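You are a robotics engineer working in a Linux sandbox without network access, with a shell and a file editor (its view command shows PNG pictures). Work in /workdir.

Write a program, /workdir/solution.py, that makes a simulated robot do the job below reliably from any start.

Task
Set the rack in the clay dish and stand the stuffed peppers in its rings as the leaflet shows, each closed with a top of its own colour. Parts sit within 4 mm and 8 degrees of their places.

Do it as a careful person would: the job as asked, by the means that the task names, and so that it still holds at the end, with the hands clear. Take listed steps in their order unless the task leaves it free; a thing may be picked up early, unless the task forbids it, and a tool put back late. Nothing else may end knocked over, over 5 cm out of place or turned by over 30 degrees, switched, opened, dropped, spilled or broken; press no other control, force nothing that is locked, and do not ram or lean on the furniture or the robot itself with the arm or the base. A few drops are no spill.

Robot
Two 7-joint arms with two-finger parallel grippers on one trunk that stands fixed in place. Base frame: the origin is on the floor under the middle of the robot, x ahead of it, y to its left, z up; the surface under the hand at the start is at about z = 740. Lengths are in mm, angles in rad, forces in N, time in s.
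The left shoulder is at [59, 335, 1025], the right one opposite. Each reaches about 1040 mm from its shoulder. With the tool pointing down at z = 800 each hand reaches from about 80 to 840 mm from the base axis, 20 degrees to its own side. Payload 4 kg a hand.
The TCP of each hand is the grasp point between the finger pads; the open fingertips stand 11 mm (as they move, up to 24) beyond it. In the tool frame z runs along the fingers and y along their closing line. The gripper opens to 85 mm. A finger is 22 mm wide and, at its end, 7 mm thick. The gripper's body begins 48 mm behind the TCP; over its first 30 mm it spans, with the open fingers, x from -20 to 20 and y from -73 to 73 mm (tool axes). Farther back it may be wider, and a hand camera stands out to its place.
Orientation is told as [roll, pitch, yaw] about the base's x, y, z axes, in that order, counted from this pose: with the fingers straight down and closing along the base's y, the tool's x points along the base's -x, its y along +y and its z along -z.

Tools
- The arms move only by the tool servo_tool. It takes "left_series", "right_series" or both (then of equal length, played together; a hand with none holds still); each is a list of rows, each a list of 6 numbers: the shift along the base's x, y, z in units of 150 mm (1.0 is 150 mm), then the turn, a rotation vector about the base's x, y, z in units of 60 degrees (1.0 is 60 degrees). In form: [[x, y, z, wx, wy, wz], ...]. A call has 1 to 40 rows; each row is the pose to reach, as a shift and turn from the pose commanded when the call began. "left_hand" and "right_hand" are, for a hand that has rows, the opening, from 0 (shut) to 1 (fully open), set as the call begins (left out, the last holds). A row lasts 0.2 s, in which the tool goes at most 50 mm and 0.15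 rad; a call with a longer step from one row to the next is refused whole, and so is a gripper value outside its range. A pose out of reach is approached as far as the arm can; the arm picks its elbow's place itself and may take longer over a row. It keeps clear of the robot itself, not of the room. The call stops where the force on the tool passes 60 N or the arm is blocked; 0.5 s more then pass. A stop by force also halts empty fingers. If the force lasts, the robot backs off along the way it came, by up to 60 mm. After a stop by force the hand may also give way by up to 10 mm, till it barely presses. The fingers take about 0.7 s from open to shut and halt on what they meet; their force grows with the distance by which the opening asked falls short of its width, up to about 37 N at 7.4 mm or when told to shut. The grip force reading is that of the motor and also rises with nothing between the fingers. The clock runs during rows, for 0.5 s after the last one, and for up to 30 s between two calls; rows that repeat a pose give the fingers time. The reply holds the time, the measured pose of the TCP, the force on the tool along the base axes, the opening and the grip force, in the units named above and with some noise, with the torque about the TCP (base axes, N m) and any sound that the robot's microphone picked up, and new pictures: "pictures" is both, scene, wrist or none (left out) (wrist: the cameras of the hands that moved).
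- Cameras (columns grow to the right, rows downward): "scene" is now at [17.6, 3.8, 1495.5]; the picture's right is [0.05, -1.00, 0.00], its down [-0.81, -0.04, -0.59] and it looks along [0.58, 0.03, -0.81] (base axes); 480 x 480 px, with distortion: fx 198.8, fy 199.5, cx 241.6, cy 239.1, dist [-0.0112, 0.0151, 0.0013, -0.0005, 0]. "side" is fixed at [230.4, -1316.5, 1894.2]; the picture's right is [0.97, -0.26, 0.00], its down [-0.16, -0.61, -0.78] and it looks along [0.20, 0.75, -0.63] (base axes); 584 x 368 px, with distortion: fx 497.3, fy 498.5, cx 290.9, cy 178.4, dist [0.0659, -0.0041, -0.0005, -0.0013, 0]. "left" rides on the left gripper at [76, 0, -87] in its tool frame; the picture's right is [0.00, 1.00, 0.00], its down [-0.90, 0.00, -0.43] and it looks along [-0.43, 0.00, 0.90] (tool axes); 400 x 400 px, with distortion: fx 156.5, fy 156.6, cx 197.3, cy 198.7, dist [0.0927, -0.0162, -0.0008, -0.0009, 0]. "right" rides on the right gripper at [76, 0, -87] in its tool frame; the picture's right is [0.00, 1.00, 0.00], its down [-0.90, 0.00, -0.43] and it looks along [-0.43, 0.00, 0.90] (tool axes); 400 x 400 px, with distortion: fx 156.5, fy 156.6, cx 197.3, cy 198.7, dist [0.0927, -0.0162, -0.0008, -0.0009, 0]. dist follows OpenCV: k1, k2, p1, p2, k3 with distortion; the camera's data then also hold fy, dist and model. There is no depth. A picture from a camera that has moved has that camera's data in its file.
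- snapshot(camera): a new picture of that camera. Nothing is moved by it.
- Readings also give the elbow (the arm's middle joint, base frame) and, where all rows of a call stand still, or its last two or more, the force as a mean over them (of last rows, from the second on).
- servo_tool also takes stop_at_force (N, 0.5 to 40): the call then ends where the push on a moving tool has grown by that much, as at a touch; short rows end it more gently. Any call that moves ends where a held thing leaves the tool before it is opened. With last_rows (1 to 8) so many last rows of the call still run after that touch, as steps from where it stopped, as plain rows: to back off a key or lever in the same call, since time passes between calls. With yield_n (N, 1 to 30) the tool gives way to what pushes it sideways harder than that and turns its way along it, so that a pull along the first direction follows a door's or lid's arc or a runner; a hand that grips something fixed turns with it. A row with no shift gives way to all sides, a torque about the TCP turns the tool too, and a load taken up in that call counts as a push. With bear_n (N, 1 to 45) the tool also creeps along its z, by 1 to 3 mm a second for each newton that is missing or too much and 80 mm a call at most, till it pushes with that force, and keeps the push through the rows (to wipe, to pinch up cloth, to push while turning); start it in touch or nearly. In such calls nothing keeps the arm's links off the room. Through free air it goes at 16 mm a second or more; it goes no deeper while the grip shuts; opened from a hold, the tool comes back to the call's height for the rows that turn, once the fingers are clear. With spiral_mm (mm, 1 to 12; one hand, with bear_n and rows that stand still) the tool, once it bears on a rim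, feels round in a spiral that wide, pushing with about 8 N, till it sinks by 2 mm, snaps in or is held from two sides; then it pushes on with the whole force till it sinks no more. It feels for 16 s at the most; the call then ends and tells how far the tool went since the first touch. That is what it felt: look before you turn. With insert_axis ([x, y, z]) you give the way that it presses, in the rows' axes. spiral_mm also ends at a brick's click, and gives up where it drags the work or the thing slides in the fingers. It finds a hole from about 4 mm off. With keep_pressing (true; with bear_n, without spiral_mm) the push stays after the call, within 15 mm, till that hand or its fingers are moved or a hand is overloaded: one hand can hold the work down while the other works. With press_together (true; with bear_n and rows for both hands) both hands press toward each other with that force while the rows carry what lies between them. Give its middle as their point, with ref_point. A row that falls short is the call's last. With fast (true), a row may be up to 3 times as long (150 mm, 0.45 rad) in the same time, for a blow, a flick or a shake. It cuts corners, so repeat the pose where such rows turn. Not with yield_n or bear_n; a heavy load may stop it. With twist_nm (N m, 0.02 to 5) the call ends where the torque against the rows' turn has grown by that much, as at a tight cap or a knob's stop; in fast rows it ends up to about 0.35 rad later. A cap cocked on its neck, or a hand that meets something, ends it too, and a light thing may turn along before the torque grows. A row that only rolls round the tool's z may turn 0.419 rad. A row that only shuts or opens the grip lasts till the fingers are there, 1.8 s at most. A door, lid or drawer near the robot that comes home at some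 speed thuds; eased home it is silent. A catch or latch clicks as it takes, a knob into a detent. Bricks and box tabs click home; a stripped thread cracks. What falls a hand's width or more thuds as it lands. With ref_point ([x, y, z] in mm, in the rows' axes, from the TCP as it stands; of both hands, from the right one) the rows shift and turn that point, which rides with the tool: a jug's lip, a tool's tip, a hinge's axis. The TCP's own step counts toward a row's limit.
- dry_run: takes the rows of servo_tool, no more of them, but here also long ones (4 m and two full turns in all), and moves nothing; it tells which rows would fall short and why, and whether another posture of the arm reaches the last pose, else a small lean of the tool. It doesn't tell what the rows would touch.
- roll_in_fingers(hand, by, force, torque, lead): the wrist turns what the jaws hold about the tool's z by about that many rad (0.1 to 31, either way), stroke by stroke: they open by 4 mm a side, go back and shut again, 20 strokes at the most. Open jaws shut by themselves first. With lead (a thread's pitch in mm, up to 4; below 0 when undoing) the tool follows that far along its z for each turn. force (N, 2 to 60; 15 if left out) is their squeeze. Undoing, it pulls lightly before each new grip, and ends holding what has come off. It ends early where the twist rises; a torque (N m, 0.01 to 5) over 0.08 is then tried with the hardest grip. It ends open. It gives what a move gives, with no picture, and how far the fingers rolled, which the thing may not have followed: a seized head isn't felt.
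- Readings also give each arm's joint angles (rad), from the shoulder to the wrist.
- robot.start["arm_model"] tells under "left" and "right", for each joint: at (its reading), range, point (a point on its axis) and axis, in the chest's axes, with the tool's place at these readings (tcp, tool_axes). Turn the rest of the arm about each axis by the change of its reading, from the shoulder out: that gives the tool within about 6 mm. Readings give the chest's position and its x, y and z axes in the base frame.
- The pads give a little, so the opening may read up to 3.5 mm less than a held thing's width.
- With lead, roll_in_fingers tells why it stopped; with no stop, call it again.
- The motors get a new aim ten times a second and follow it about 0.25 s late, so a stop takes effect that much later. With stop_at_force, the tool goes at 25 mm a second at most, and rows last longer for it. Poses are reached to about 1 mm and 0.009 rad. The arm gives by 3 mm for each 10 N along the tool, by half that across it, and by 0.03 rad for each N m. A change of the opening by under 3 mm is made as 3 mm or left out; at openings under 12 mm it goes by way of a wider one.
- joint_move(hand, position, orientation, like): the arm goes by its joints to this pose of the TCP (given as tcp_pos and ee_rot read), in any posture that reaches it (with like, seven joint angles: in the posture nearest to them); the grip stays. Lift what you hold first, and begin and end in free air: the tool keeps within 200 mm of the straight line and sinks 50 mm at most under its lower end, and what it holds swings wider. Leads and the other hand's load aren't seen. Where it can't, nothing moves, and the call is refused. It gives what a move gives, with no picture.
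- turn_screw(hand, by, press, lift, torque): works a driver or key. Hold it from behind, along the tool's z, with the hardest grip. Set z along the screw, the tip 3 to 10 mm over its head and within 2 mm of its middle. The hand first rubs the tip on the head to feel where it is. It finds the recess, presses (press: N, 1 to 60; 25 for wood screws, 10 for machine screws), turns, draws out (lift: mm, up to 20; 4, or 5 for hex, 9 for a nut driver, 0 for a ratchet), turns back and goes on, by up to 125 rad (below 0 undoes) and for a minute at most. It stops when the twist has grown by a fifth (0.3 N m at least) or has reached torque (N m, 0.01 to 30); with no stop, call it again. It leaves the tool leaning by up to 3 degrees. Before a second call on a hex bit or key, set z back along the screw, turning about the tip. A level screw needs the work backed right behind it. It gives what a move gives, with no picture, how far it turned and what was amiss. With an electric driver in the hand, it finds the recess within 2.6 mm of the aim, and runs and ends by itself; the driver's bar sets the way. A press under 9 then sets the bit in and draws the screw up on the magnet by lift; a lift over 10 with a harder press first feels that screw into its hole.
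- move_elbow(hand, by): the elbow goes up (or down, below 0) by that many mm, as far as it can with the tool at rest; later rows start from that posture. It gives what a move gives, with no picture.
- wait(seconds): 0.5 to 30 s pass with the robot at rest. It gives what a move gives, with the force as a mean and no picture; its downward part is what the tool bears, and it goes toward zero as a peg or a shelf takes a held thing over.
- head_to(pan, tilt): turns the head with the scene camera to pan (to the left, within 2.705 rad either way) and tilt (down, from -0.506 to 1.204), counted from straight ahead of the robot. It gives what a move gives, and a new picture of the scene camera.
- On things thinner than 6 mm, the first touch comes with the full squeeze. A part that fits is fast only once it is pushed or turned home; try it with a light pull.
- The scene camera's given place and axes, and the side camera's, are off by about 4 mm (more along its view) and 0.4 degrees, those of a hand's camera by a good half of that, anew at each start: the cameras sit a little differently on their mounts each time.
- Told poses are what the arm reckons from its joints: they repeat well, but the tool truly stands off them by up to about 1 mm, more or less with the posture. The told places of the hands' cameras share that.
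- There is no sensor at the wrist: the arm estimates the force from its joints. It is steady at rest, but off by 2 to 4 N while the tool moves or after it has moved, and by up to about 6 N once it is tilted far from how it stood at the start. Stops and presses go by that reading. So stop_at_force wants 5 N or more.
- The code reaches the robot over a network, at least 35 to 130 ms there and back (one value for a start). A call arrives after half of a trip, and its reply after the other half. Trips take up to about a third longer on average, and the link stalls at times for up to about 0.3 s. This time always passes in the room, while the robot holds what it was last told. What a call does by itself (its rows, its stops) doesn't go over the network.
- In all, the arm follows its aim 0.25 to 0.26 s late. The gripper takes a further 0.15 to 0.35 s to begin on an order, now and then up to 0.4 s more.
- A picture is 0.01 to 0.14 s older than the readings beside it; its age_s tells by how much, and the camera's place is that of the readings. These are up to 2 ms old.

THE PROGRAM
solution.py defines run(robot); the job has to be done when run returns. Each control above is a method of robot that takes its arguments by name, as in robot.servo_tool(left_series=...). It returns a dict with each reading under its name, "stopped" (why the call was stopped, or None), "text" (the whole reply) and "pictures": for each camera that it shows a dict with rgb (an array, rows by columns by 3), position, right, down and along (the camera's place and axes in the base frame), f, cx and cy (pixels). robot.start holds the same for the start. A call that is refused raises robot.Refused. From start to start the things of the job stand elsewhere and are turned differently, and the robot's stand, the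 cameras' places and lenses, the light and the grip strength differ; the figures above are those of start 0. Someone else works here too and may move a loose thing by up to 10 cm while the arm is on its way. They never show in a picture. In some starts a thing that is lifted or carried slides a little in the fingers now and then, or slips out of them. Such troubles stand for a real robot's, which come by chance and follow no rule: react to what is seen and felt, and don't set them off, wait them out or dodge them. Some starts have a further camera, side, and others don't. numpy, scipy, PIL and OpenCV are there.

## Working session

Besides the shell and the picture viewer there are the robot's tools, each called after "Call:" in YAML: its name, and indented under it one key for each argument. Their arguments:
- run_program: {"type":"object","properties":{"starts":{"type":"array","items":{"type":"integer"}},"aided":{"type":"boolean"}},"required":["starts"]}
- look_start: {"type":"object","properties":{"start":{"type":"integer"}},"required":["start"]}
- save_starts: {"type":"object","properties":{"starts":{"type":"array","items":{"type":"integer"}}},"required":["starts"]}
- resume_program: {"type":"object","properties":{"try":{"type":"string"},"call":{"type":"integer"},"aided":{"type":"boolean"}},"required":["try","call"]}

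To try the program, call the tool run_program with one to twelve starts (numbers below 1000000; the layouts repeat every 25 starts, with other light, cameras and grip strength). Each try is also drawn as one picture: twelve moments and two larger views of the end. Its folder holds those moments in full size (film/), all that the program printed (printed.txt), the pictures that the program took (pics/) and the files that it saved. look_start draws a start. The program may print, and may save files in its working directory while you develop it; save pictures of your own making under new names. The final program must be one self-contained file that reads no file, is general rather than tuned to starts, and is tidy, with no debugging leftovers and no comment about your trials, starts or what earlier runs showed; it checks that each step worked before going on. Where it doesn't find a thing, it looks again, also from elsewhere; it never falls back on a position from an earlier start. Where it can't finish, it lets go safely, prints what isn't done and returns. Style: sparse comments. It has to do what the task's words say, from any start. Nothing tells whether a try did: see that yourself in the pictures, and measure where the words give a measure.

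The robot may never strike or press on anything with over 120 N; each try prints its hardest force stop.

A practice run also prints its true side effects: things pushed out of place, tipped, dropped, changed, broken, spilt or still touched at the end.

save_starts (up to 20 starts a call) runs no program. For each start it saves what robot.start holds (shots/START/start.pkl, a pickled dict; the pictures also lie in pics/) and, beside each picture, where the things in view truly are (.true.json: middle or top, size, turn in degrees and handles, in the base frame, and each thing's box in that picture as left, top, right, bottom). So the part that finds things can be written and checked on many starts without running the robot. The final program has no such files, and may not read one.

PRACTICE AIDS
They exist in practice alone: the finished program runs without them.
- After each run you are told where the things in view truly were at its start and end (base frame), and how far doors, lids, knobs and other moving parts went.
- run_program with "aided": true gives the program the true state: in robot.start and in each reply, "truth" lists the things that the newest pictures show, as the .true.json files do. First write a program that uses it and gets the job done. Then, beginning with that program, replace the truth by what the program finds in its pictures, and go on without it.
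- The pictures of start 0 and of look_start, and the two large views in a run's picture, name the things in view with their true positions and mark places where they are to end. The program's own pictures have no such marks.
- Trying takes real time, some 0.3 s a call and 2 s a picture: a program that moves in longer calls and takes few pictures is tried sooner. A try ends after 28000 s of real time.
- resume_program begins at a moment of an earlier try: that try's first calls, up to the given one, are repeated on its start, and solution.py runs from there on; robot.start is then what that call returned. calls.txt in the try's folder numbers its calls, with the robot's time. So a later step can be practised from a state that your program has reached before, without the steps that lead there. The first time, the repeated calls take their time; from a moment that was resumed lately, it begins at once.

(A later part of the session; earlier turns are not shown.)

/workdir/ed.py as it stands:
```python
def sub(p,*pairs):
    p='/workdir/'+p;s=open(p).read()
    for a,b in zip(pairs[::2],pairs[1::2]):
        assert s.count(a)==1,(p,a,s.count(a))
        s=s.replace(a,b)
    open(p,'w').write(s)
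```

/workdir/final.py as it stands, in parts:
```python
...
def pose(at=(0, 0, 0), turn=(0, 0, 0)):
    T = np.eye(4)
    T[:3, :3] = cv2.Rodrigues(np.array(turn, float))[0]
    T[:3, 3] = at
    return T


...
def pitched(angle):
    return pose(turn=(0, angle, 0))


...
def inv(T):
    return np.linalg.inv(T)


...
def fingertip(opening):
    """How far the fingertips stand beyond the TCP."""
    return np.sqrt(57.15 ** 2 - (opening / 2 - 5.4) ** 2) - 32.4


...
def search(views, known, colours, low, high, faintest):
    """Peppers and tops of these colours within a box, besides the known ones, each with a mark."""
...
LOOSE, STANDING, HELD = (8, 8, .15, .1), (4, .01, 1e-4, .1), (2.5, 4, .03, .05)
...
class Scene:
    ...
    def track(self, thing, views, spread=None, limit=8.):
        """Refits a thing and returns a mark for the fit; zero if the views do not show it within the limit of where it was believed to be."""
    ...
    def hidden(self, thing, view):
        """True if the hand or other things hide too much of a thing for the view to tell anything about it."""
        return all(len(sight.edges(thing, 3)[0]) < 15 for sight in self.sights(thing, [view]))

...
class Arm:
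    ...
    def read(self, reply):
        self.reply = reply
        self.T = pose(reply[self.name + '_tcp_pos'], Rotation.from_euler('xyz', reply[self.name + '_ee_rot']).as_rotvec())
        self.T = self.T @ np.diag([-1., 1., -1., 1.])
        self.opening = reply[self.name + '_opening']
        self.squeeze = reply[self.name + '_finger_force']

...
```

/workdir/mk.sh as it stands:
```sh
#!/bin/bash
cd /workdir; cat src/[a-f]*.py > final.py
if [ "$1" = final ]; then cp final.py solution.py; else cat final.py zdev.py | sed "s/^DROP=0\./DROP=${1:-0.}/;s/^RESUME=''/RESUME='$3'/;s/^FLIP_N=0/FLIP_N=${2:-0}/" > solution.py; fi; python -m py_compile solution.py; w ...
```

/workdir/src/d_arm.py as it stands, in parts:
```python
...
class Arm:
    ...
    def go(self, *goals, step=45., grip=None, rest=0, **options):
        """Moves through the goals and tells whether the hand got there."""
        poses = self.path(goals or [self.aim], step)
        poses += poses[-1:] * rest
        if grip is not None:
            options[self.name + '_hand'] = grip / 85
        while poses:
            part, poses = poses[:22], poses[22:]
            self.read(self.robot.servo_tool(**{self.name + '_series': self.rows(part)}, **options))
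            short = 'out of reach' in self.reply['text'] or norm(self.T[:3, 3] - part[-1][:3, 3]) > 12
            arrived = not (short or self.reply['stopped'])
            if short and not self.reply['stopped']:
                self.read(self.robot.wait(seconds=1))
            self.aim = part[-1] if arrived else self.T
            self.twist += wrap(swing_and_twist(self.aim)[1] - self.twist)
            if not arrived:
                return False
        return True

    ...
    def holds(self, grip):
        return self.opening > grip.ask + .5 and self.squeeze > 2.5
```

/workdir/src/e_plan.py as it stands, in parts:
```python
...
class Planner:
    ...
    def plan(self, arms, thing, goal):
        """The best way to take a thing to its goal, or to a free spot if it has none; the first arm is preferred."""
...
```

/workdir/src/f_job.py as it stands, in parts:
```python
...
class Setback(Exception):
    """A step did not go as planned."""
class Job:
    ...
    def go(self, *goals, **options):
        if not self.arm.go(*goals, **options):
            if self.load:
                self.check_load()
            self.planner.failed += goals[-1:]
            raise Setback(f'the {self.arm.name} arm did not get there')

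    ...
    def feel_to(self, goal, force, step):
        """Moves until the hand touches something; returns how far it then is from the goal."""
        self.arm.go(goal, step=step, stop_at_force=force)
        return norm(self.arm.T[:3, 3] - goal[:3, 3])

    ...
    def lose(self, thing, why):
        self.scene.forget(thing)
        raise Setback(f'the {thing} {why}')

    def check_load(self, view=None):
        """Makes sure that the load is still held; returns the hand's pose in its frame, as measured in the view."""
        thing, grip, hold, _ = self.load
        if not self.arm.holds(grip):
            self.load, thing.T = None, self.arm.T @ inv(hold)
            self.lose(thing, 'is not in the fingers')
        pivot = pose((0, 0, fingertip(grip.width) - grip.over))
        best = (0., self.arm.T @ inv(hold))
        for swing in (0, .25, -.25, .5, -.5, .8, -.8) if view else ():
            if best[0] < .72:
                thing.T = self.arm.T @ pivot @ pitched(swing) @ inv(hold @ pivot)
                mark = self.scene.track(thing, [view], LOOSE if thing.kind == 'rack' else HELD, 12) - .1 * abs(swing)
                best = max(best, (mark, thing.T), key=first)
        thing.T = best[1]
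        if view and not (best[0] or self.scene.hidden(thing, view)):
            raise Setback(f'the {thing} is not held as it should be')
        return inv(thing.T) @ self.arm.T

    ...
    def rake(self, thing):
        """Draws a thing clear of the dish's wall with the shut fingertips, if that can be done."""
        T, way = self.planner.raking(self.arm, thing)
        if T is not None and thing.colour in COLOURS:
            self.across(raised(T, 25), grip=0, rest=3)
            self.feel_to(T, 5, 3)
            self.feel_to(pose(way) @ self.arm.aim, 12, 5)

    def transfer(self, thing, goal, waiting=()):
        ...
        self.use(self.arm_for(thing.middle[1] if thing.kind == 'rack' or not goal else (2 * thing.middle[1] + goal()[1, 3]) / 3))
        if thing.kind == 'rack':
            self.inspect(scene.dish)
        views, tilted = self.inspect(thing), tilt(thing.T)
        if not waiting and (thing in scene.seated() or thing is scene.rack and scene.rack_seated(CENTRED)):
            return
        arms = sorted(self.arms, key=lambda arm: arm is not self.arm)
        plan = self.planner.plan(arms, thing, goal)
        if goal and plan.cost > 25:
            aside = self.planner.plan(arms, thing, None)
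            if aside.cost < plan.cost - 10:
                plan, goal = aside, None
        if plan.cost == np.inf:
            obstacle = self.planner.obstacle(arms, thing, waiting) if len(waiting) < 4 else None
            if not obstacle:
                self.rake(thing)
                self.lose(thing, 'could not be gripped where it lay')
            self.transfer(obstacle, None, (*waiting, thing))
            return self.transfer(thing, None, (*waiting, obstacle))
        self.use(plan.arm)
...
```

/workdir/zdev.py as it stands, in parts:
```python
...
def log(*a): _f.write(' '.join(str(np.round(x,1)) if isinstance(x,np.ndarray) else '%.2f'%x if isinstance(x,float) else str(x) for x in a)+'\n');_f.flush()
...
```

```bash
cd /workdir && cat zdev.py ev.py lg.sh; ls tries 2>/dev/null | tail -20; ls
```

```text
# ---- development logging (not part of the final program)
import pickle, time, traceback
_f=open('log.txt','w');LOG=[];TR=[]
def log(*a): _f.write(' '.join(str(np.round(x,1)) if isinstance(x,np.ndarray) else '%.2f'%x if isinstance(x,float) else str(x) for x in a)+'\n');_f.flush()
def tname(th): return {'pepper':f'stuffed {th.colour} pepper','top':f'{th.colour} pepper top','rack':'pepper rack','dish':'clay dish'}[th.kind]
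def vs(th):
    c=[t for t in TR if t['name']==tname(th)];m=apply(th.T,(0,0,{'pepper':30,'top':17.5,'rack':38.5,'dish':20}[th.kind]))
    s=f'{th} at {np.round(m)} tilt {np.degrees(tilt(th.T)):.0f}'
    if not c: return s
    t=min(c,key=lambda t:norm(m-t['centre']));return s+f" err {np.round(m-t['centre'],1)} true tilt {t['tilt']}"
JOB=[None];T0=time.time()
class Spy:
    def __init__(s,r): s.r=r;s.start=r.start;s.Refused=r.Refused;s.n=0;s.keep('start',{},r.start)
    def keep(s,name,kw,reply):
        d={k:v for k,v in reply.items() if k not in('pictures',)}
        d['pictures']={n:{**c,'rgb':cv2.imencode('.png',c['rgb'])[1]} for n,c in reply.get('pictures',{}).items()}
        d['tag']=name;d['n']=s.n;d['kw']={k:v for k,v in kw.items() if 'series' not in k};j=JOB[0]
        if name=='snapshot':
            a=j.arm;d['opening']=a.opening;d['fix']=a.correction;d['T']=a.T;d['belief']=[(t.kind,t.colour,t.T.copy()) for t in j.scene.things]
            TR[:]=reply.get('truth',[])
        LOG.append(d)
    def __getattr__(s,name):
        def call(**kw):
            s.n+=1
            try: reply=getattr(s.r,name)(**kw)
            except s.Refused as e: log('REFUSED',s.n,name,e);raise
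            s.keep(name,kw,reply)
            if reply.get('stopped') and 'stop_at_force' not in kw: log('  STOPPED',s.n,name,reply['stopped'])
            return reply
        return call
def trace(cls,name,fmt):
    f=getattr(cls,name)
    def g(s,*a,**k):
        r=f(s,*a,**k);m=fmt(s,r,*a,**k)
        if m: log(f'[{JOB[0].robot.n}]',name,*m)
        return r
    setattr(cls,name,g)
_fit,_like=fit,likeness;LAST=[0.,0.]
def fit(*a): LAST[0]=float(_fit(*a));return LAST[0]
def likeness(*a,**k): LAST[1]=float(_like(*a,**k));return LAST[1]
trace(Scene,'track',lambda s,r,th,v,*a,**k:(float(r) or 'FAIL',len(v),*LAST,vs(th)))
trace(Scene,'measure',lambda s,r,th,v:(r or 'FAIL',vs(th)))
trace(Scene,'update',lambda s,r,v,l:(len(v),len(s.things),'missing',dict(s.missing()),'real t',time.time()-T0))
trace(Planner,'plan',lambda s,r,a,th,g:(float(r.cost),r.arm and r.arm.name,r.grip and r.grip.height,r.arm and float(np.arccos(-r.hold[2,2])*np.sign(r.hold[0,2])),bool(g)))
trace(Job,'feel_to',lambda s,r,g,*a:(s.arm.T[:3,3]-g[:3,3],s.arm.reply['stopped'] and 'touch',s.arm.reply[s.arm.name+'_wrist_force'],s.arm.opening,s.arm.squeeze))
trace(Arm,'go',lambda s,r,*g,**k:not r and 'stop_at_force' not in k and ('NOT THERE',s.T[:3,3],g and g[-1][:3,3],s.reply['text'][-150:].replace('\n','|')))
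_tr=Job.transfer
def _transfer(s,th,goal,depth=()):
    log(f'[{s.robot.n}] ===',th,'goal' if goal else 'aside','t',s.arm.reply['t']);return _tr(s,th,goal,depth)
Job.transfer=_transfer
_se=Setback.__init__
def _sinit(s,m): log(f'[{JOB[0].robot.n}] !!! SETBACK',m);_se(s,m)
Setback.__init__=_sinit
DROP=0.
_ac=Job.across;RNG=[None];DONE=[None,0]
def _across(s,goal,**k):
    if DROP and s.load and s.arm.holds(s.load.grip):
        DONE[:]=[s.load,DONE[1]+1 if s.load is DONE[0] else 0];rng=RNG[0];th=s.load.thing
        if DONE[1]<2 and rng.random()<DROP*(.4,.6)[DONE[1]]*(1.5 if th.kind=='rack' else 1) and len(RNG)<6:
            RNG.append(1);P=s.arm.path([raised(goal,max(s.arm.aim[2,3]-goal[2,3],0))],45);i=int(min(rng.random()*1.25,.999)*len(P))
            _ac(s,P[i]);log(f'[{s.robot.n}] ### TEST DROP',th,s.arm.T[:3,3])
            s.arm.go(P[min(i+2,len(P)-1)],grip=s.load.grip.free,rest=2);s.arm.go(grip=s.load.grip.ask,rest=3);s.check_load()
    return _ac(s,goal,**k)
Job.across=_across
FLIP_N=0
def flip(j):
    j.wake();sc=j.scene;rng=RNG[0];tops=[p for p in sc.parts if p.kind=='top']
    tops=sorted(tops,key=lambda p:(p.colour=='green')+rng.random()*1.2)[:abs(FLIP_N)];done=[]
    for th in tops:
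        try:
            j.use(j.arms[int(th.middle[1]<0)]);views=j.inspect(th);best=(np.inf,);cloud=sc.cloud(th.middle,th.middle,200,th)
            for lean,sg in((.85,1),(1.,1),(-.8,-1),(-.95,-1)):
                hold=hand_pose(28*UP,0,lean)@pose((0,0,7.5-fingertip(9.6)))
                for sp in spins(th):
                    out=pose((th.middle[0]+(15 if th.middle[0]>500 else -15),min(th.middle[1],430),th.middle[2]+30))@yawed(heading((th.T@sp)[:3,0]))@pitched(sg*2.25)@pose((0,0,-10))@hold
                    out=raised(out,max(BOARD+8-apply(out,hand_corners(40))[:,2].min(),0));c=j.planner.cost(j.arm,th.T@sp@hold,BY_STEM,36,cloud,th.hull[:,2].min())+j.arm.strain(out)+j.arm.strain(raised(out,80))+6*rng.random()+1e3*(hand_gap(out,40,cloud)<8)
                    if c<best[0]: best=(c,sp,hold,out)
            log('flip',th,float(best[0]),best[-1][:3,3] if best[1:] else '')
            if best[0]>200: continue
            j.pick(th,Plan(0,j.arm,BY_STEM,best[1],best[2]),views);j.across(best[3]);j.load=None;j.arm.go(grip=50,rest=6);j.rise();sc.forget(th);done.append(th)
        except Setback: j.recover()
    if FLIP_N>0: j.use(None);j.__init__(j.robot);j.robot.start={**j.robot.start,**j.robot.wait(seconds=1),'pictures':{h:j.robot.r.snapshot(camera=h)['pictures'][h] for h in('left','right')}};j.arms=[Arm(j.robot,h) for h in('left','right')];return
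    log('### TOUR',j.robot.n);j.tour(STATIONS);log('### MORE',j.robot.n);j.tour(MORE_STATIONS)
    TT={tuple(np.round(np.array(t['centre'])/10)):t for d in LOG[-40:] if d['tag']=='snapshot' for t in d.get('truth',[]) if t['name'].endswith('top') and t['tilt']>60}
    for t in TT.values():
        th=Thing('top','red',pose(np.array(t['centre'])-10*UP));j.use(j.arms[int(th.middle[1]<0)]);log('### CLOSE',j.robot.n,t);j.look_at(th,3)
def wall(j):
    j.wake();sc=j.scene;rng=RNG[0];D=sc.dish.T;P=[p for p in sc.parts if p.kind=='pepper'];Q=[p for p in sc.parts if p.kind=='top']
    j.step()
    slots=[(x,s*106,0,s) for x in(-60,60) for s in(-1,1)]+[(s*118,y,s,0) for y in(-68,68) for s in(-1,1)]
    slots=[s for s in slots if apply(D,(s[0],s[1],0))[0]<735];slots=[slots[k] for k in rng.permutation(len(slots))]
    for th in [P[k] for k in rng.permutation(7)[:2]]+[Q[k] for k in rng.permutation(7)[:2]]:
        try:
            j.use(j.arms[int(th.middle[1]<0)]);views=j.inspect(th);best=(np.inf,);cloud=sc.cloud(th.middle,th.middle,200,th);top=th.kind=='top';g=BY_STEM if top else SHOULDER
            for s in slots:
                n=D[:3,:3]@(s[2],s[3],0);at=apply(D,(s[0],s[1],0))+n*(21 if top else 25)
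                if any(norm((p.middle-at)[:2])<62 for p in sc.parts if p is not th): continue
                for lean,sg in((.85,1),(1.,1),(-.8,-1)) if top else((.8,1),(.5,1),(0,-1)):
                    hold=hand_pose(g.height*UP,0,lean)@pose((0,0,g.over-fingertip(g.width)))
                    pk=min(((j.planner.cost(j.arm,th.T@sp@hold,g,g.wide,cloud,th.hull[:,2].min()),sp) for sp in spins(th)),key=first)
                    for a in(-1.57,1.57,-1.2,1.2,-2,2):
                        out=pose(at+30*UP)@yawed(heading(n)+a)@pitched(sg*(2.2 if top else 1.45))@pose((0,0,-MIDDLES[th.kind]))@hold;C=sc.cloud(at,at,200,th)
                        while hand_gap(out,g.free,C)<3 or apply(out,hand_corners(40))[:,2].min()<BOARD+6: out=raised(out,3)
                        c=pk[0]+j.arm.strain(out)+j.arm.strain(raised(out,80))+3*rng.random()+(out[2,3]-790)/10
                        if c<best[0]: best=(c,pk[1],hold,out,s)
            log('wall',th,float(best[0]),best[3][:3,3] if best[1:] else '')
            if best[0]>200: continue
            slots.remove(best[4]);j.pick(th,Plan(0,j.arm,g,best[1],best[2]),views);j.across(best[3]);j.load=None;j.arm.go(grip=g.free,rest=6);j.rise();sc.forget(th)
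        except Setback: j.recover()
    log('### WALL DONE',j.robot.n);j.wake=j.survey
trace(Planner,'raking',lambda s,r,a,th:(th,r[0] is not None and r[0][:3,3],r[1]))
RESUME=''
OLD=[]
def resume(j):
    n=int(RESUME.split(':')[1]);S=[d for d in OLD if d['tag']=='snapshot'];sc=j.scene
    for a in j.arms: a.correction=[d['fix'] for d in S if a.name in d['pictures']][-1]
    last=[d for d in S if d['n']<=n][-1];nxt=next(d for d in S if d['n']>n);j.arm=j.arms['right' in last['pictures']]
    B=[Thing(*b) for b in nxt['belief']];sc.dish=B[0];sc.rack=next((b for b in B if b.kind=='rack'),None);sc.parts=[b for b in B if b.colour in COLOURS]
    for b in S[8]['belief'][1:]: sc.note_spot(Thing(*b))
    for need in sc.missing(): sc.traces[need]=Thing('top',need[1],pose((*j.arm.T[:2,3],BOARD)))
    j.wake=lambda:(j.recover(),j.survey())
trace(Scene,'signs',lambda s,r,v,*a:(len(v),'; '.join(f'{m:.2f} {vs(t)}' for m,t in r[:3] if len(r)<12 or len(a[0])<3)))
def run(robot):
    RNG[0]=np.random.default_rng(int(abs(np.sum(robot.start['left_tcp_pos'])+np.sum(robot.start['right_joint angles'])+(0 if RESUME else np.sum(robot.start['pictures']['left']['position'])))*1000))
    if RESUME:
        OLD[:]=pickle.load(open('/workdir/runs/'+RESUME.split(':')[0]+'/log.pkl','rb'));robot.start={**robot.start,'arm_model':OLD[0]['arm_model']}
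    JOB[0]=Job(Spy(robot))
    try:
        if RESUME: resume(JOB[0])
        if FLIP_N==99: wall(JOB[0])
        elif FLIP_N: flip(JOB[0])
        if FLIP_N>=0: JOB[0].run()
    except Exception: log(traceback.format_exc());raise
    finally: pickle.dump(LOG,open('log.pkl','wb'));pickle.dump([{k:v for k,v in d.items() if k!='pictures'} for d in LOG],open('lite.pkl','wb'));log('end real',time.time()-T0)
import sys;sys.path.insert(0,'/workdir')
from dev import *
import re
ALL=[]
for r in sorted(sum([glob.glob('/workdir/runs/'+a+'*') for a in sys.argv[1:]],[]),key=os.path.getmtime):
    try: L=pickle.load(open(r+'/log.pkl','rb'))
    except Exception: print(r,'no log');continue
    S=[d for d in L if d['tag']=='snapshot' and d.get('truth')]
    txt=open(r+'/log.txt').read();out=''
    if S:
        T=truths(S[-3:]);g=lambda k:[t for t in T if tkind(t)[0]==k]
        try:
            D=tpose(g('dish')[0]);R=tpose(g('rack')[0]);E=[]
            for c,b in PATTERN:
                pd,pr=apply(D,ring_place(b))[:2],apply(R,ring_place(b))[:2]
                if D[:3,0]@R[:3,0]<0: pr=apply(R,-ring_place(b))[:2]
                p,t=(min((x for x in g(k) if tkind(x)[1]==c),key=lambda x:norm(x['centre'][:2]-pd)) for k in('pepper','top'))
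                P,Q=np.array(p['centre'][:2]),np.array(t['centre'][:2]);E.append([*(P-pd),*(P-pr),*(Q-P),*(Q-pd),t['tilt'],t['centre'][2]])
            E=np.array(E);ALL.append(E);m=norm(E[:,:8].reshape(-1,4,2)).max(0)
            out=f'rack {(R-D)[:3,3]} max p-dish %.1f p-rack %.1f t-p %.1f t-dish %.1f'%tuple(m)+f' tilt {E[:,8].max()} z {E[:,9].min()}-{E[:,9].max()}'
        except Exception as e: out='incomplete '+repr(e)
    print(os.path.basename(r),out,txt.strip().split('\n')[-1][:40],re.findall(r'\[(\d+)\] !!! SETBACK',txt))
if ALL:
    E=np.vstack(ALL);E=E[norm(E[:,:8])<15];print('mean',E.mean(0)[:8],'sd',E.std(0)[:8])
#!/bin/bash
# lg.sh RUN FROM TO [all]: the log between two calls
awk -v a=$2 -v b=$3 '{ if (match($0,/^\[[0-9]+\]/)) n=substr($0,2,RLENGTH-2)+0; if (n>=a && n<=b) print }' runs/$1/log.txt | { if [ -z "$4" ]; then grep -v "track 0\|track 1\|track FAIL\|update"; else cat; fi; } | cut -c1-${W:-170}
__pycache__
acc.pkl
acc.py
acc2.pkl
acc2.py
acc3.py
base.py
calib.pkl
calib_fit.py
data.py
dev.py
dishdata.py
dishrel.py
ed.py
ev.py
final.py
flips.pkl
flips.py
geo.py
hist.py
lg.sh
mk.sh
mont.py
p1_old.py
pics
rl.py
rl2.py
rl3.py
runs
shots
solution.py
sq.py
src
src_bak1
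src_bak2
start0
t_flip.py
t_lying.py
t_survey.py
tl.py
zdev.py
```

```bash
cd /workdir && ls -la runs/029_start180/*.pkl; grep -n "raking\|SETBACK\|===" runs/029_start180/log.txt | tail -40 | cut -c1-170; echo; for r in runs/02[5-9]*; do grep -c "not held as it should" $r/log.txt; done | tr '\n' ' '
```

```text
-rw-r--r-- 1 agent agent   6273979 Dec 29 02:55 runs/029_start180/lite.pkl
-rw-r--r-- 1 agent agent 112104699 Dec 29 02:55 runs/029_start180/log.pkl
458:[832] === green top goal t 1393.70
469:[837] raking green top [630.2 186.2 808.5] [-0.6 45.   0. ]
472:[842] !!! SETBACK the green top could not be gripped where it lay
477:[864] === green top goal t 1460.00
488:[869] raking green top [630.2 185.8 809. ] [-0.9 45.   0. ]
491:[874] !!! SETBACK the green top could not be gripped where it lay
496:[896] === green top goal t 1521.00
507:[901] raking green top [629.6 185.3 808.3] [-2.3 44.9  0. ]
510:[906] !!! SETBACK the green top could not be gripped where it lay
515:[928] === green top goal t 1587.10
526:[935] raking green top [629.6 184.9 808.6] [-0.1 45.   0. ]
529:[940] !!! SETBACK the green top could not be gripped where it lay
534:[962] === green top goal t 1654.20
545:[969] raking green top [629.5 184.8 808.6] [-0.4 45.   0. ]
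548:[974] !!! SETBACK the green top could not be gripped where it lay
553:[996] === green top goal t 1724.80
564:[1003] raking green top [629.3 184.5 808.5] [-0.5 45.   0. ]
567:[1008] !!! SETBACK the green top could not be gripped where it lay
586:[1059] === green top goal t 1841.60
597:[1066] raking green top [629.1 184.9 808.9] [-0.9 45.   0. ]
600:[1071] !!! SETBACK the green top could not be gripped where it lay
605:[1093] === green top goal t 1894.50
616:[1100] raking green top [629.3 184.2 808.6] [-0.8 45.   0. ]
619:[1105] !!! SETBACK the green top could not be gripped where it lay
624:[1127] === green top goal t 1958.70
635:[1134] raking green top [629.6 184.8 809. ] [-0.5 45.   0. ]
638:[1139] !!! SETBACK the green top could not be gripped where it lay
643:[1161] === green top goal t 2023.80
654:[1168] raking green top [630.1 184.5 809.1] [-4.  44.8  0. ]
657:[1173] !!! SETBACK the green top could not be gripped where it lay
662:[1195] === green top goal t 2090.50
673:[1202] raking green top [629.3 184.7 808.7] [-0.5 45.   0. ]
676:[1207] !!! SETBACK the green top could not be gripped where it lay
681:[1229] === green top goal t 2156.70
692:[1236] raking green top [628.6 183.4 808.6] [-2.1 45.   0. ]
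695:[1241] !!! SETBACK the green top could not be gripped where it lay
700:[1263] === green top goal t 2223.30
711:[1270] raking green top [628.3 182.9 807.6] [-2.2 44.9  0. ]
714:[1275] !!! SETBACK the green top could not be gripped where it lay
719:[1297] === green top goal t 2288.60

0 0 0 0 0 0 0 0 0 0 0 0 0 0 0 0 0 0 grep: runs/027_start52/log.txt: No such file or directory
```

```bash
cd /workdir && cat > swings.py <<'E'
import glob,re,numpy as np
# first fit of each in-hand check (a run of single-view tracks of one thing at one call)
out=[]
for f in sorted(glob.glob('runs/02[5-9]*/log.txt')):
    L=open(f).read().split('\n');i=0
    while i<len(L):
        m=re.match(r'\[(\d+)\] track (\S+) 1 \S+ \S+ (\w+ \w+) at',L[i])
        if m:
            j=i
            while j+1<len(L) and L[j+1].startswith(f'[{m[1]}] track') and m[3] in L[j+1]: j+=1
            if j-i>=2: out.append((f.split('/')[1],L[i][:140],j-i+1))
            i=j
        i+=1
print(len(out))
for o in out:
    if 'FAIL' in o[1]: print(*o)
E
python swings.py
```

```text
76
```

```bash
cd /workdir && cat >> swings.py <<'E'
import collections
R=collections.defaultdict(list)
for r,l,n in out:
    m=re.search(r'track (\S+) 1 \S+ \S+ \w+ (\w+) at \[\s*(\S+)\s+(\S+)\s+(\S+)\s*\] tilt (\d+) err \[\s*(\S+)\s+(\S+)\s+(\S+)\s*\] true tilt (\S+)',l)
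    if m: R[m[2],int(m[6])>50].append([float(m[1]),*map(float,m.groups()[6:9]),float(m[6])-float(m[10])])
for k,v in R.items():
    v=np.array(v);print(k,len(v),'mark',v[:,0].mean().round(2),v[:,0].min(),'rms',np.sqrt((v[:,1:]**2).mean(0)).round(1),'max',abs(v[:,1:]).max(0))
E
python swings.py 2>/dev/null; W=200 ./lg.sh 029_start180 735 780
```

```text
76
('pepper', False) 44 mark 0.66 0.53 rms [1.4 1.2 2.1 1.2] max [3.7 2.8 5.9 4. ]
('top', False) 16 mark 0.67 0.43 rms [0.9 1.2 2.2 0.6] max [2.7 2.2 4.  1. ]
('pepper', True) 16 mark 0.68 0.52 rms [1.7 1.6 2.7 1.8] max [2.5 3.7 4.1 4. ]
[740] measure True green top at [ 694. -168.  769.] tilt 0 err [-0.  -1.   0.5] true tilt 0
[740] plan 0.26 right 28 0.32 True
[744] feel_to [ 0.4 -1.   0.7] None [0.4, -1.2, 1.4] 36.00 0.00
[755] feel_to [ 0.2 -1.4 -0.3] None [0.4, 0.0, -1.4] 9.20 12.50
[756] feel_to [ 0.9 -1.2  1.6] None [1.5, -1.6, 2.6] 9.20 12.20
[767] measure True green top at [675.  -1. 832.] tilt 1 err [ 0.4 -1.5  1.9] true tilt 0
[767] === green top goal t 1276.70
[773] measure True green top at [624. 186. 765.] tilt 124 err [0.4 0.6 0. ] true tilt 120
[773] plan inf None None None True
[773] plan inf None None None False
[773] plan 2.01 left 28 0.32 False
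[773] plan inf None None None False
[773] plan inf None None None False
[773] plan 2.01 left 28 0.32 False
[773] plan inf None None None False
[773] plan inf None None None False
[773] raking green top [630.6 186.2 807.8] [-2.9 44.9  0. ]
[777] feel_to [0.1 0.3 4.5] touch [-3.3, 1.3, -0.2] 0.00 13.20
[778] feel_to [-0.7 -0.  -0.5] None [-4.0, -0.8, -2.8] 0.00 13.10
[778] !!! SETBACK the green top could not be gripped where it lay
```

```bash
cd /workdir && cp -r src src_bak3 && python - <<'E'
from ed import sub
sub('src/f_job.py',
'''        if not self.arm.holds(grip):
            self.load, thing.T = None, self.arm.T @ inv(hold)
            self.lose(thing, 'is not in the fingers')
        pivot = pose((0, 0, fingertip(grip.width) - grip.over))
        best = (0., self.arm.T @ inv(hold))
        for swing in (0, .25, -.25, .5, -.5, .8, -.8) if view else ():
            if best[0] < .72:
                thing.T = self.arm.T @ pivot @ pitched(swing) @ inv(hold @ pivot)
                mark = self.scene.track(thing, [view], LOOSE if thing.kind == 'rack' else HELD, 12) - .1 * abs(swing)
                best = max(best, (mark, thing.T), key=first)
        thing.T = best[1]
        if view and not (best[0] or self.scene.hidden(thing, view)):
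            raise Setback(f'the {thing} is not held as it should be')
''',
'''        thing.T = self.arm.T @ inv(hold)
        if not self.arm.holds(grip):
            self.load = None
            self.lose(thing, 'is not in the fingers')
        spread = LOOSE if thing.kind == 'rack' else HELD
        if view and not (self.scene.track(thing, [view], spread, 12) or self.scene.hidden(thing, view)):
            raise Setback(f'the {thing} is not held as it should be')
''',
'''            self.feel_to(pose(way) @ self.arm.aim, 12, 5)
''',
'''            self.arm.go(self.arm.aim, self.arm.aim, self.arm.aim, pose(way) @ self.arm.aim, step=3, bear_n=5)
''',
'''        if goal and plan.cost > 25:
            aside = self.planner.plan(arms, thing, None)
            if aside.cost < plan.cost - 10:
''',
'''        if goal and (plan.cost > 25 or tilted > 1):
            aside = self.planner.plan(arms, thing, None)
            if aside.cost < max(plan.cost - 10, 25):
''')
sub('src/d_arm.py',
'''            self.aim = part[-1] if arrived else self.T
''','''            self.aim = part[-1] if arrived and 'bear_n' not in options else self.T
''')
E
./mk.sh 0. 0 029_start180:767
```

```text
1668 solution.py
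```

Call:
resume_program:
  try: "029_start180"
  call: 767
  aided: true

```text
start 180: the program ran to its end; ended at 1563 s after 168 calls; force stops 0; side effects: none; picture: runs/030_start180/film.png
truly, at the start (base frame, mm): clay dish middle [705.0, 60.0, 772.0], turned -177.0 degrees; pepper rack middle [783.0, 313.0, 790.0], turned -90.0 degrees; stuffed yellow pepper middle [693.0, -260.0, 782.0], turned -90.0 degrees; yellow pepper top middle [611.0, 401.0, 769.0], turned 111.0 degrees; stuffed red pepper middle [691.0, -157.0, 782.0], turned 36.0 degrees; red pepper top middle [537.0, -195.0, 757.0], turned -135.0 degrees; stuffed red pepper middle [775.0, -345.0, 782.0], turned -16.0 degrees; red pepper top middle [539.0, 408.0, 757.0], turned -23.0 degrees; stuffed green pepper middle [775.0, -259.0, 782.0], turned 125.0 degrees; green pepper top middle [573.0, -299.0, 769.0], turned -80.0 degrees; stuffed green pepper middle [855.0, -373.0, 782.0], turned -12.0 degrees; green pepper top middle [552.0, -401.0, 757.0], turned 8.0 degrees; stuffed green pepper middle [699.0, -431.0, 762.0], turned -166.0 degrees; green pepper top middle [551.0, 268.0, 762.0], turned 7.0 degrees; stuffed green pepper middle [857.0, -260.0, 782.0], turned 132.0 degrees; green pepper top middle [849.0, -189.0, 769.0], turned -3.0 degrees
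truly, at the end (base frame, mm): clay dish middle [705.0, 60.0, 772.0], turned -177.0 degrees; pepper rack middle [706.0, 61.0, 797.0], turned -176.0 degrees; stuffed yellow pepper middle [706.0, 62.0, 789.0], turned 80.0 degrees; yellow pepper top middle [705.0, 62.0, 830.0], turned 140.0 degrees; stuffed red pepper middle [775.0, 65.0, 789.0], turned 79.0 degrees; red pepper top middle [775.0, 65.0, 830.0], turned -74.0 degrees; stuffed red pepper middle [638.0, 57.0, 789.0], turned -18.0 degrees; red pepper top middle [638.0, 56.0, 830.0], turned 34.0 degrees; stuffed green pepper middle [737.0, 121.0, 789.0], turned 82.0 degrees; green pepper top middle [668.0, 118.0, 830.0], turned 37.0 degrees; stuffed green pepper middle [675.0, 0.0, 789.0], turned 125.0 degrees; green pepper top middle [675.0, 0.0, 830.0], turned -154.0 degrees; stuffed green pepper middle [743.0, 5.0, 789.0], turned 54.0 degrees; green pepper top middle [743.0, 4.0, 830.0], turned 95.0 degrees; stuffed green pepper middle [669.0, 119.0, 789.0], turned 121.0 degrees; green pepper top middle [736.0, 121.0, 830.0], turned 12.0 degrees
Looking again: the green top could not be gripped where it lay.
Looking again: the green top could not be gripped where it lay.
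```

```bash
cd /workdir && W=170 ./lg.sh 030_start180 0 170 | grep -v "plan inf\|signs"; python ev.py 030
```

```text
[22] === green top goal t 1307.50
[27] measure True green top at [624. 185. 765.] tilt 122 err [-0.1  0.4  0.4] true tilt 120
[27] plan 2.02 left 28 0.32 False
[27] plan 2.02 left 28 0.32 False
[27] raking green top [630.2 186.  808.1] [-0.4 45.   0. ]
[31] feel_to [ 0.3 -0.6  4.1] touch [-4.0, 0.9, -1.5] 0.00 19.50
[33] go NOT THERE [630.1 230.7 787.8] [630.1 230.4 812.2] 7.0, -370.1, 1435.0]|chest position: [0.2, 0.1, 1024.8]|chest axes: [[1.0, 0.0, 0.0], [0.0, 1.0, 0.0], [0.0, 0.0
[33] !!! SETBACK the green top could not be gripped where it lay
[55] === green top goal t 1363.20
[62] measure True green top at [623. 193. 766.] tilt 127 err [1.  1.6 0.6] true tilt 120
[62] plan 2.02 left 28 0.32 False
[62] plan 2.02 left 28 0.32 False
[62] raking green top [629.4 183.2 808. ] [-3.9 44.8  0. ]
[66] feel_to [-0.4  0.8  4. ] touch [-3.2, 1.3, -0.6] 0.00 18.90
[68] go NOT THERE [625.4 228.8 797.3] [625.1 228.8 812. ] 7.2, -354.9, 1433.9]|chest position: [0.2, 0.1, 1024.8]|chest axes: [[1.0, 0.0, 0.0], [0.0, 1.0, 0.0], [0.0, 0.0
[68] !!! SETBACK the green top could not be gripped where it lay
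[90] === green top goal t 1434.10
[97] measure True green top at [617. 198. 766.] tilt 125 err [0.5 1.9 0.9] true tilt 120
[97] plan 42.51 left 8 1.60 False
[103] feel_to [-0.8 -0.2 -0.3] None [-3.0, -0.6, -2.9] 47.20 0.10
[111] feel_to [-0.2 -0.4 -0.6] None [-3.4, 3.6, 1.0] 40.00 12.80
[112] feel_to [-0.6 -1.1  0.3] None [-3.5, 3.7, 1.9] 40.00 13.00
[123] measure True green top at [778. 326. 769.] tilt 0 err [0.3 0.9 0.5] true tilt 0
[123] === green top goal t 1498.50
[132] measure True green top at [778. 326. 770.] tilt 0 err [0.3 1.4 0.5] true tilt 0
[132] plan 0.32 left 28 0.48 True
[136] feel_to [-0.7  0.1 -0.5] None [-4.1, -1.3, -0.3] 36.00 0.00
[147] feel_to [-0.5  0.2 -0.4] None [-2.9, 2.1, -3.0] 9.20 12.70
[148] feel_to [-0.8 -0.2  3.5] touch [-1.8, 1.6, -1.5] 9.20 12.90
[158] measure True green top at [743.   6. 831.] tilt 0 err [0.4 1.6 1. ] true tilt 0
end real 1195.17
030_start180 rack [1.  1.  6.5] max p-dish 2.5 p-rack 1.8 t-p 1.4 t-dish 2.2 tilt 0.0 z 830.0-830.0 end real 1195.17 ['33', '68']
mean [ 1.14  1.29  0.14  0.29 -0.43 -0.43  0.71  0.86] sd [0.28 0.75 0.9  0.94 0.49 0.49 0.63 0.78]
```

```bash
cd /workdir; ./mk.sh 0.
```

```text
1668 solution.py
```

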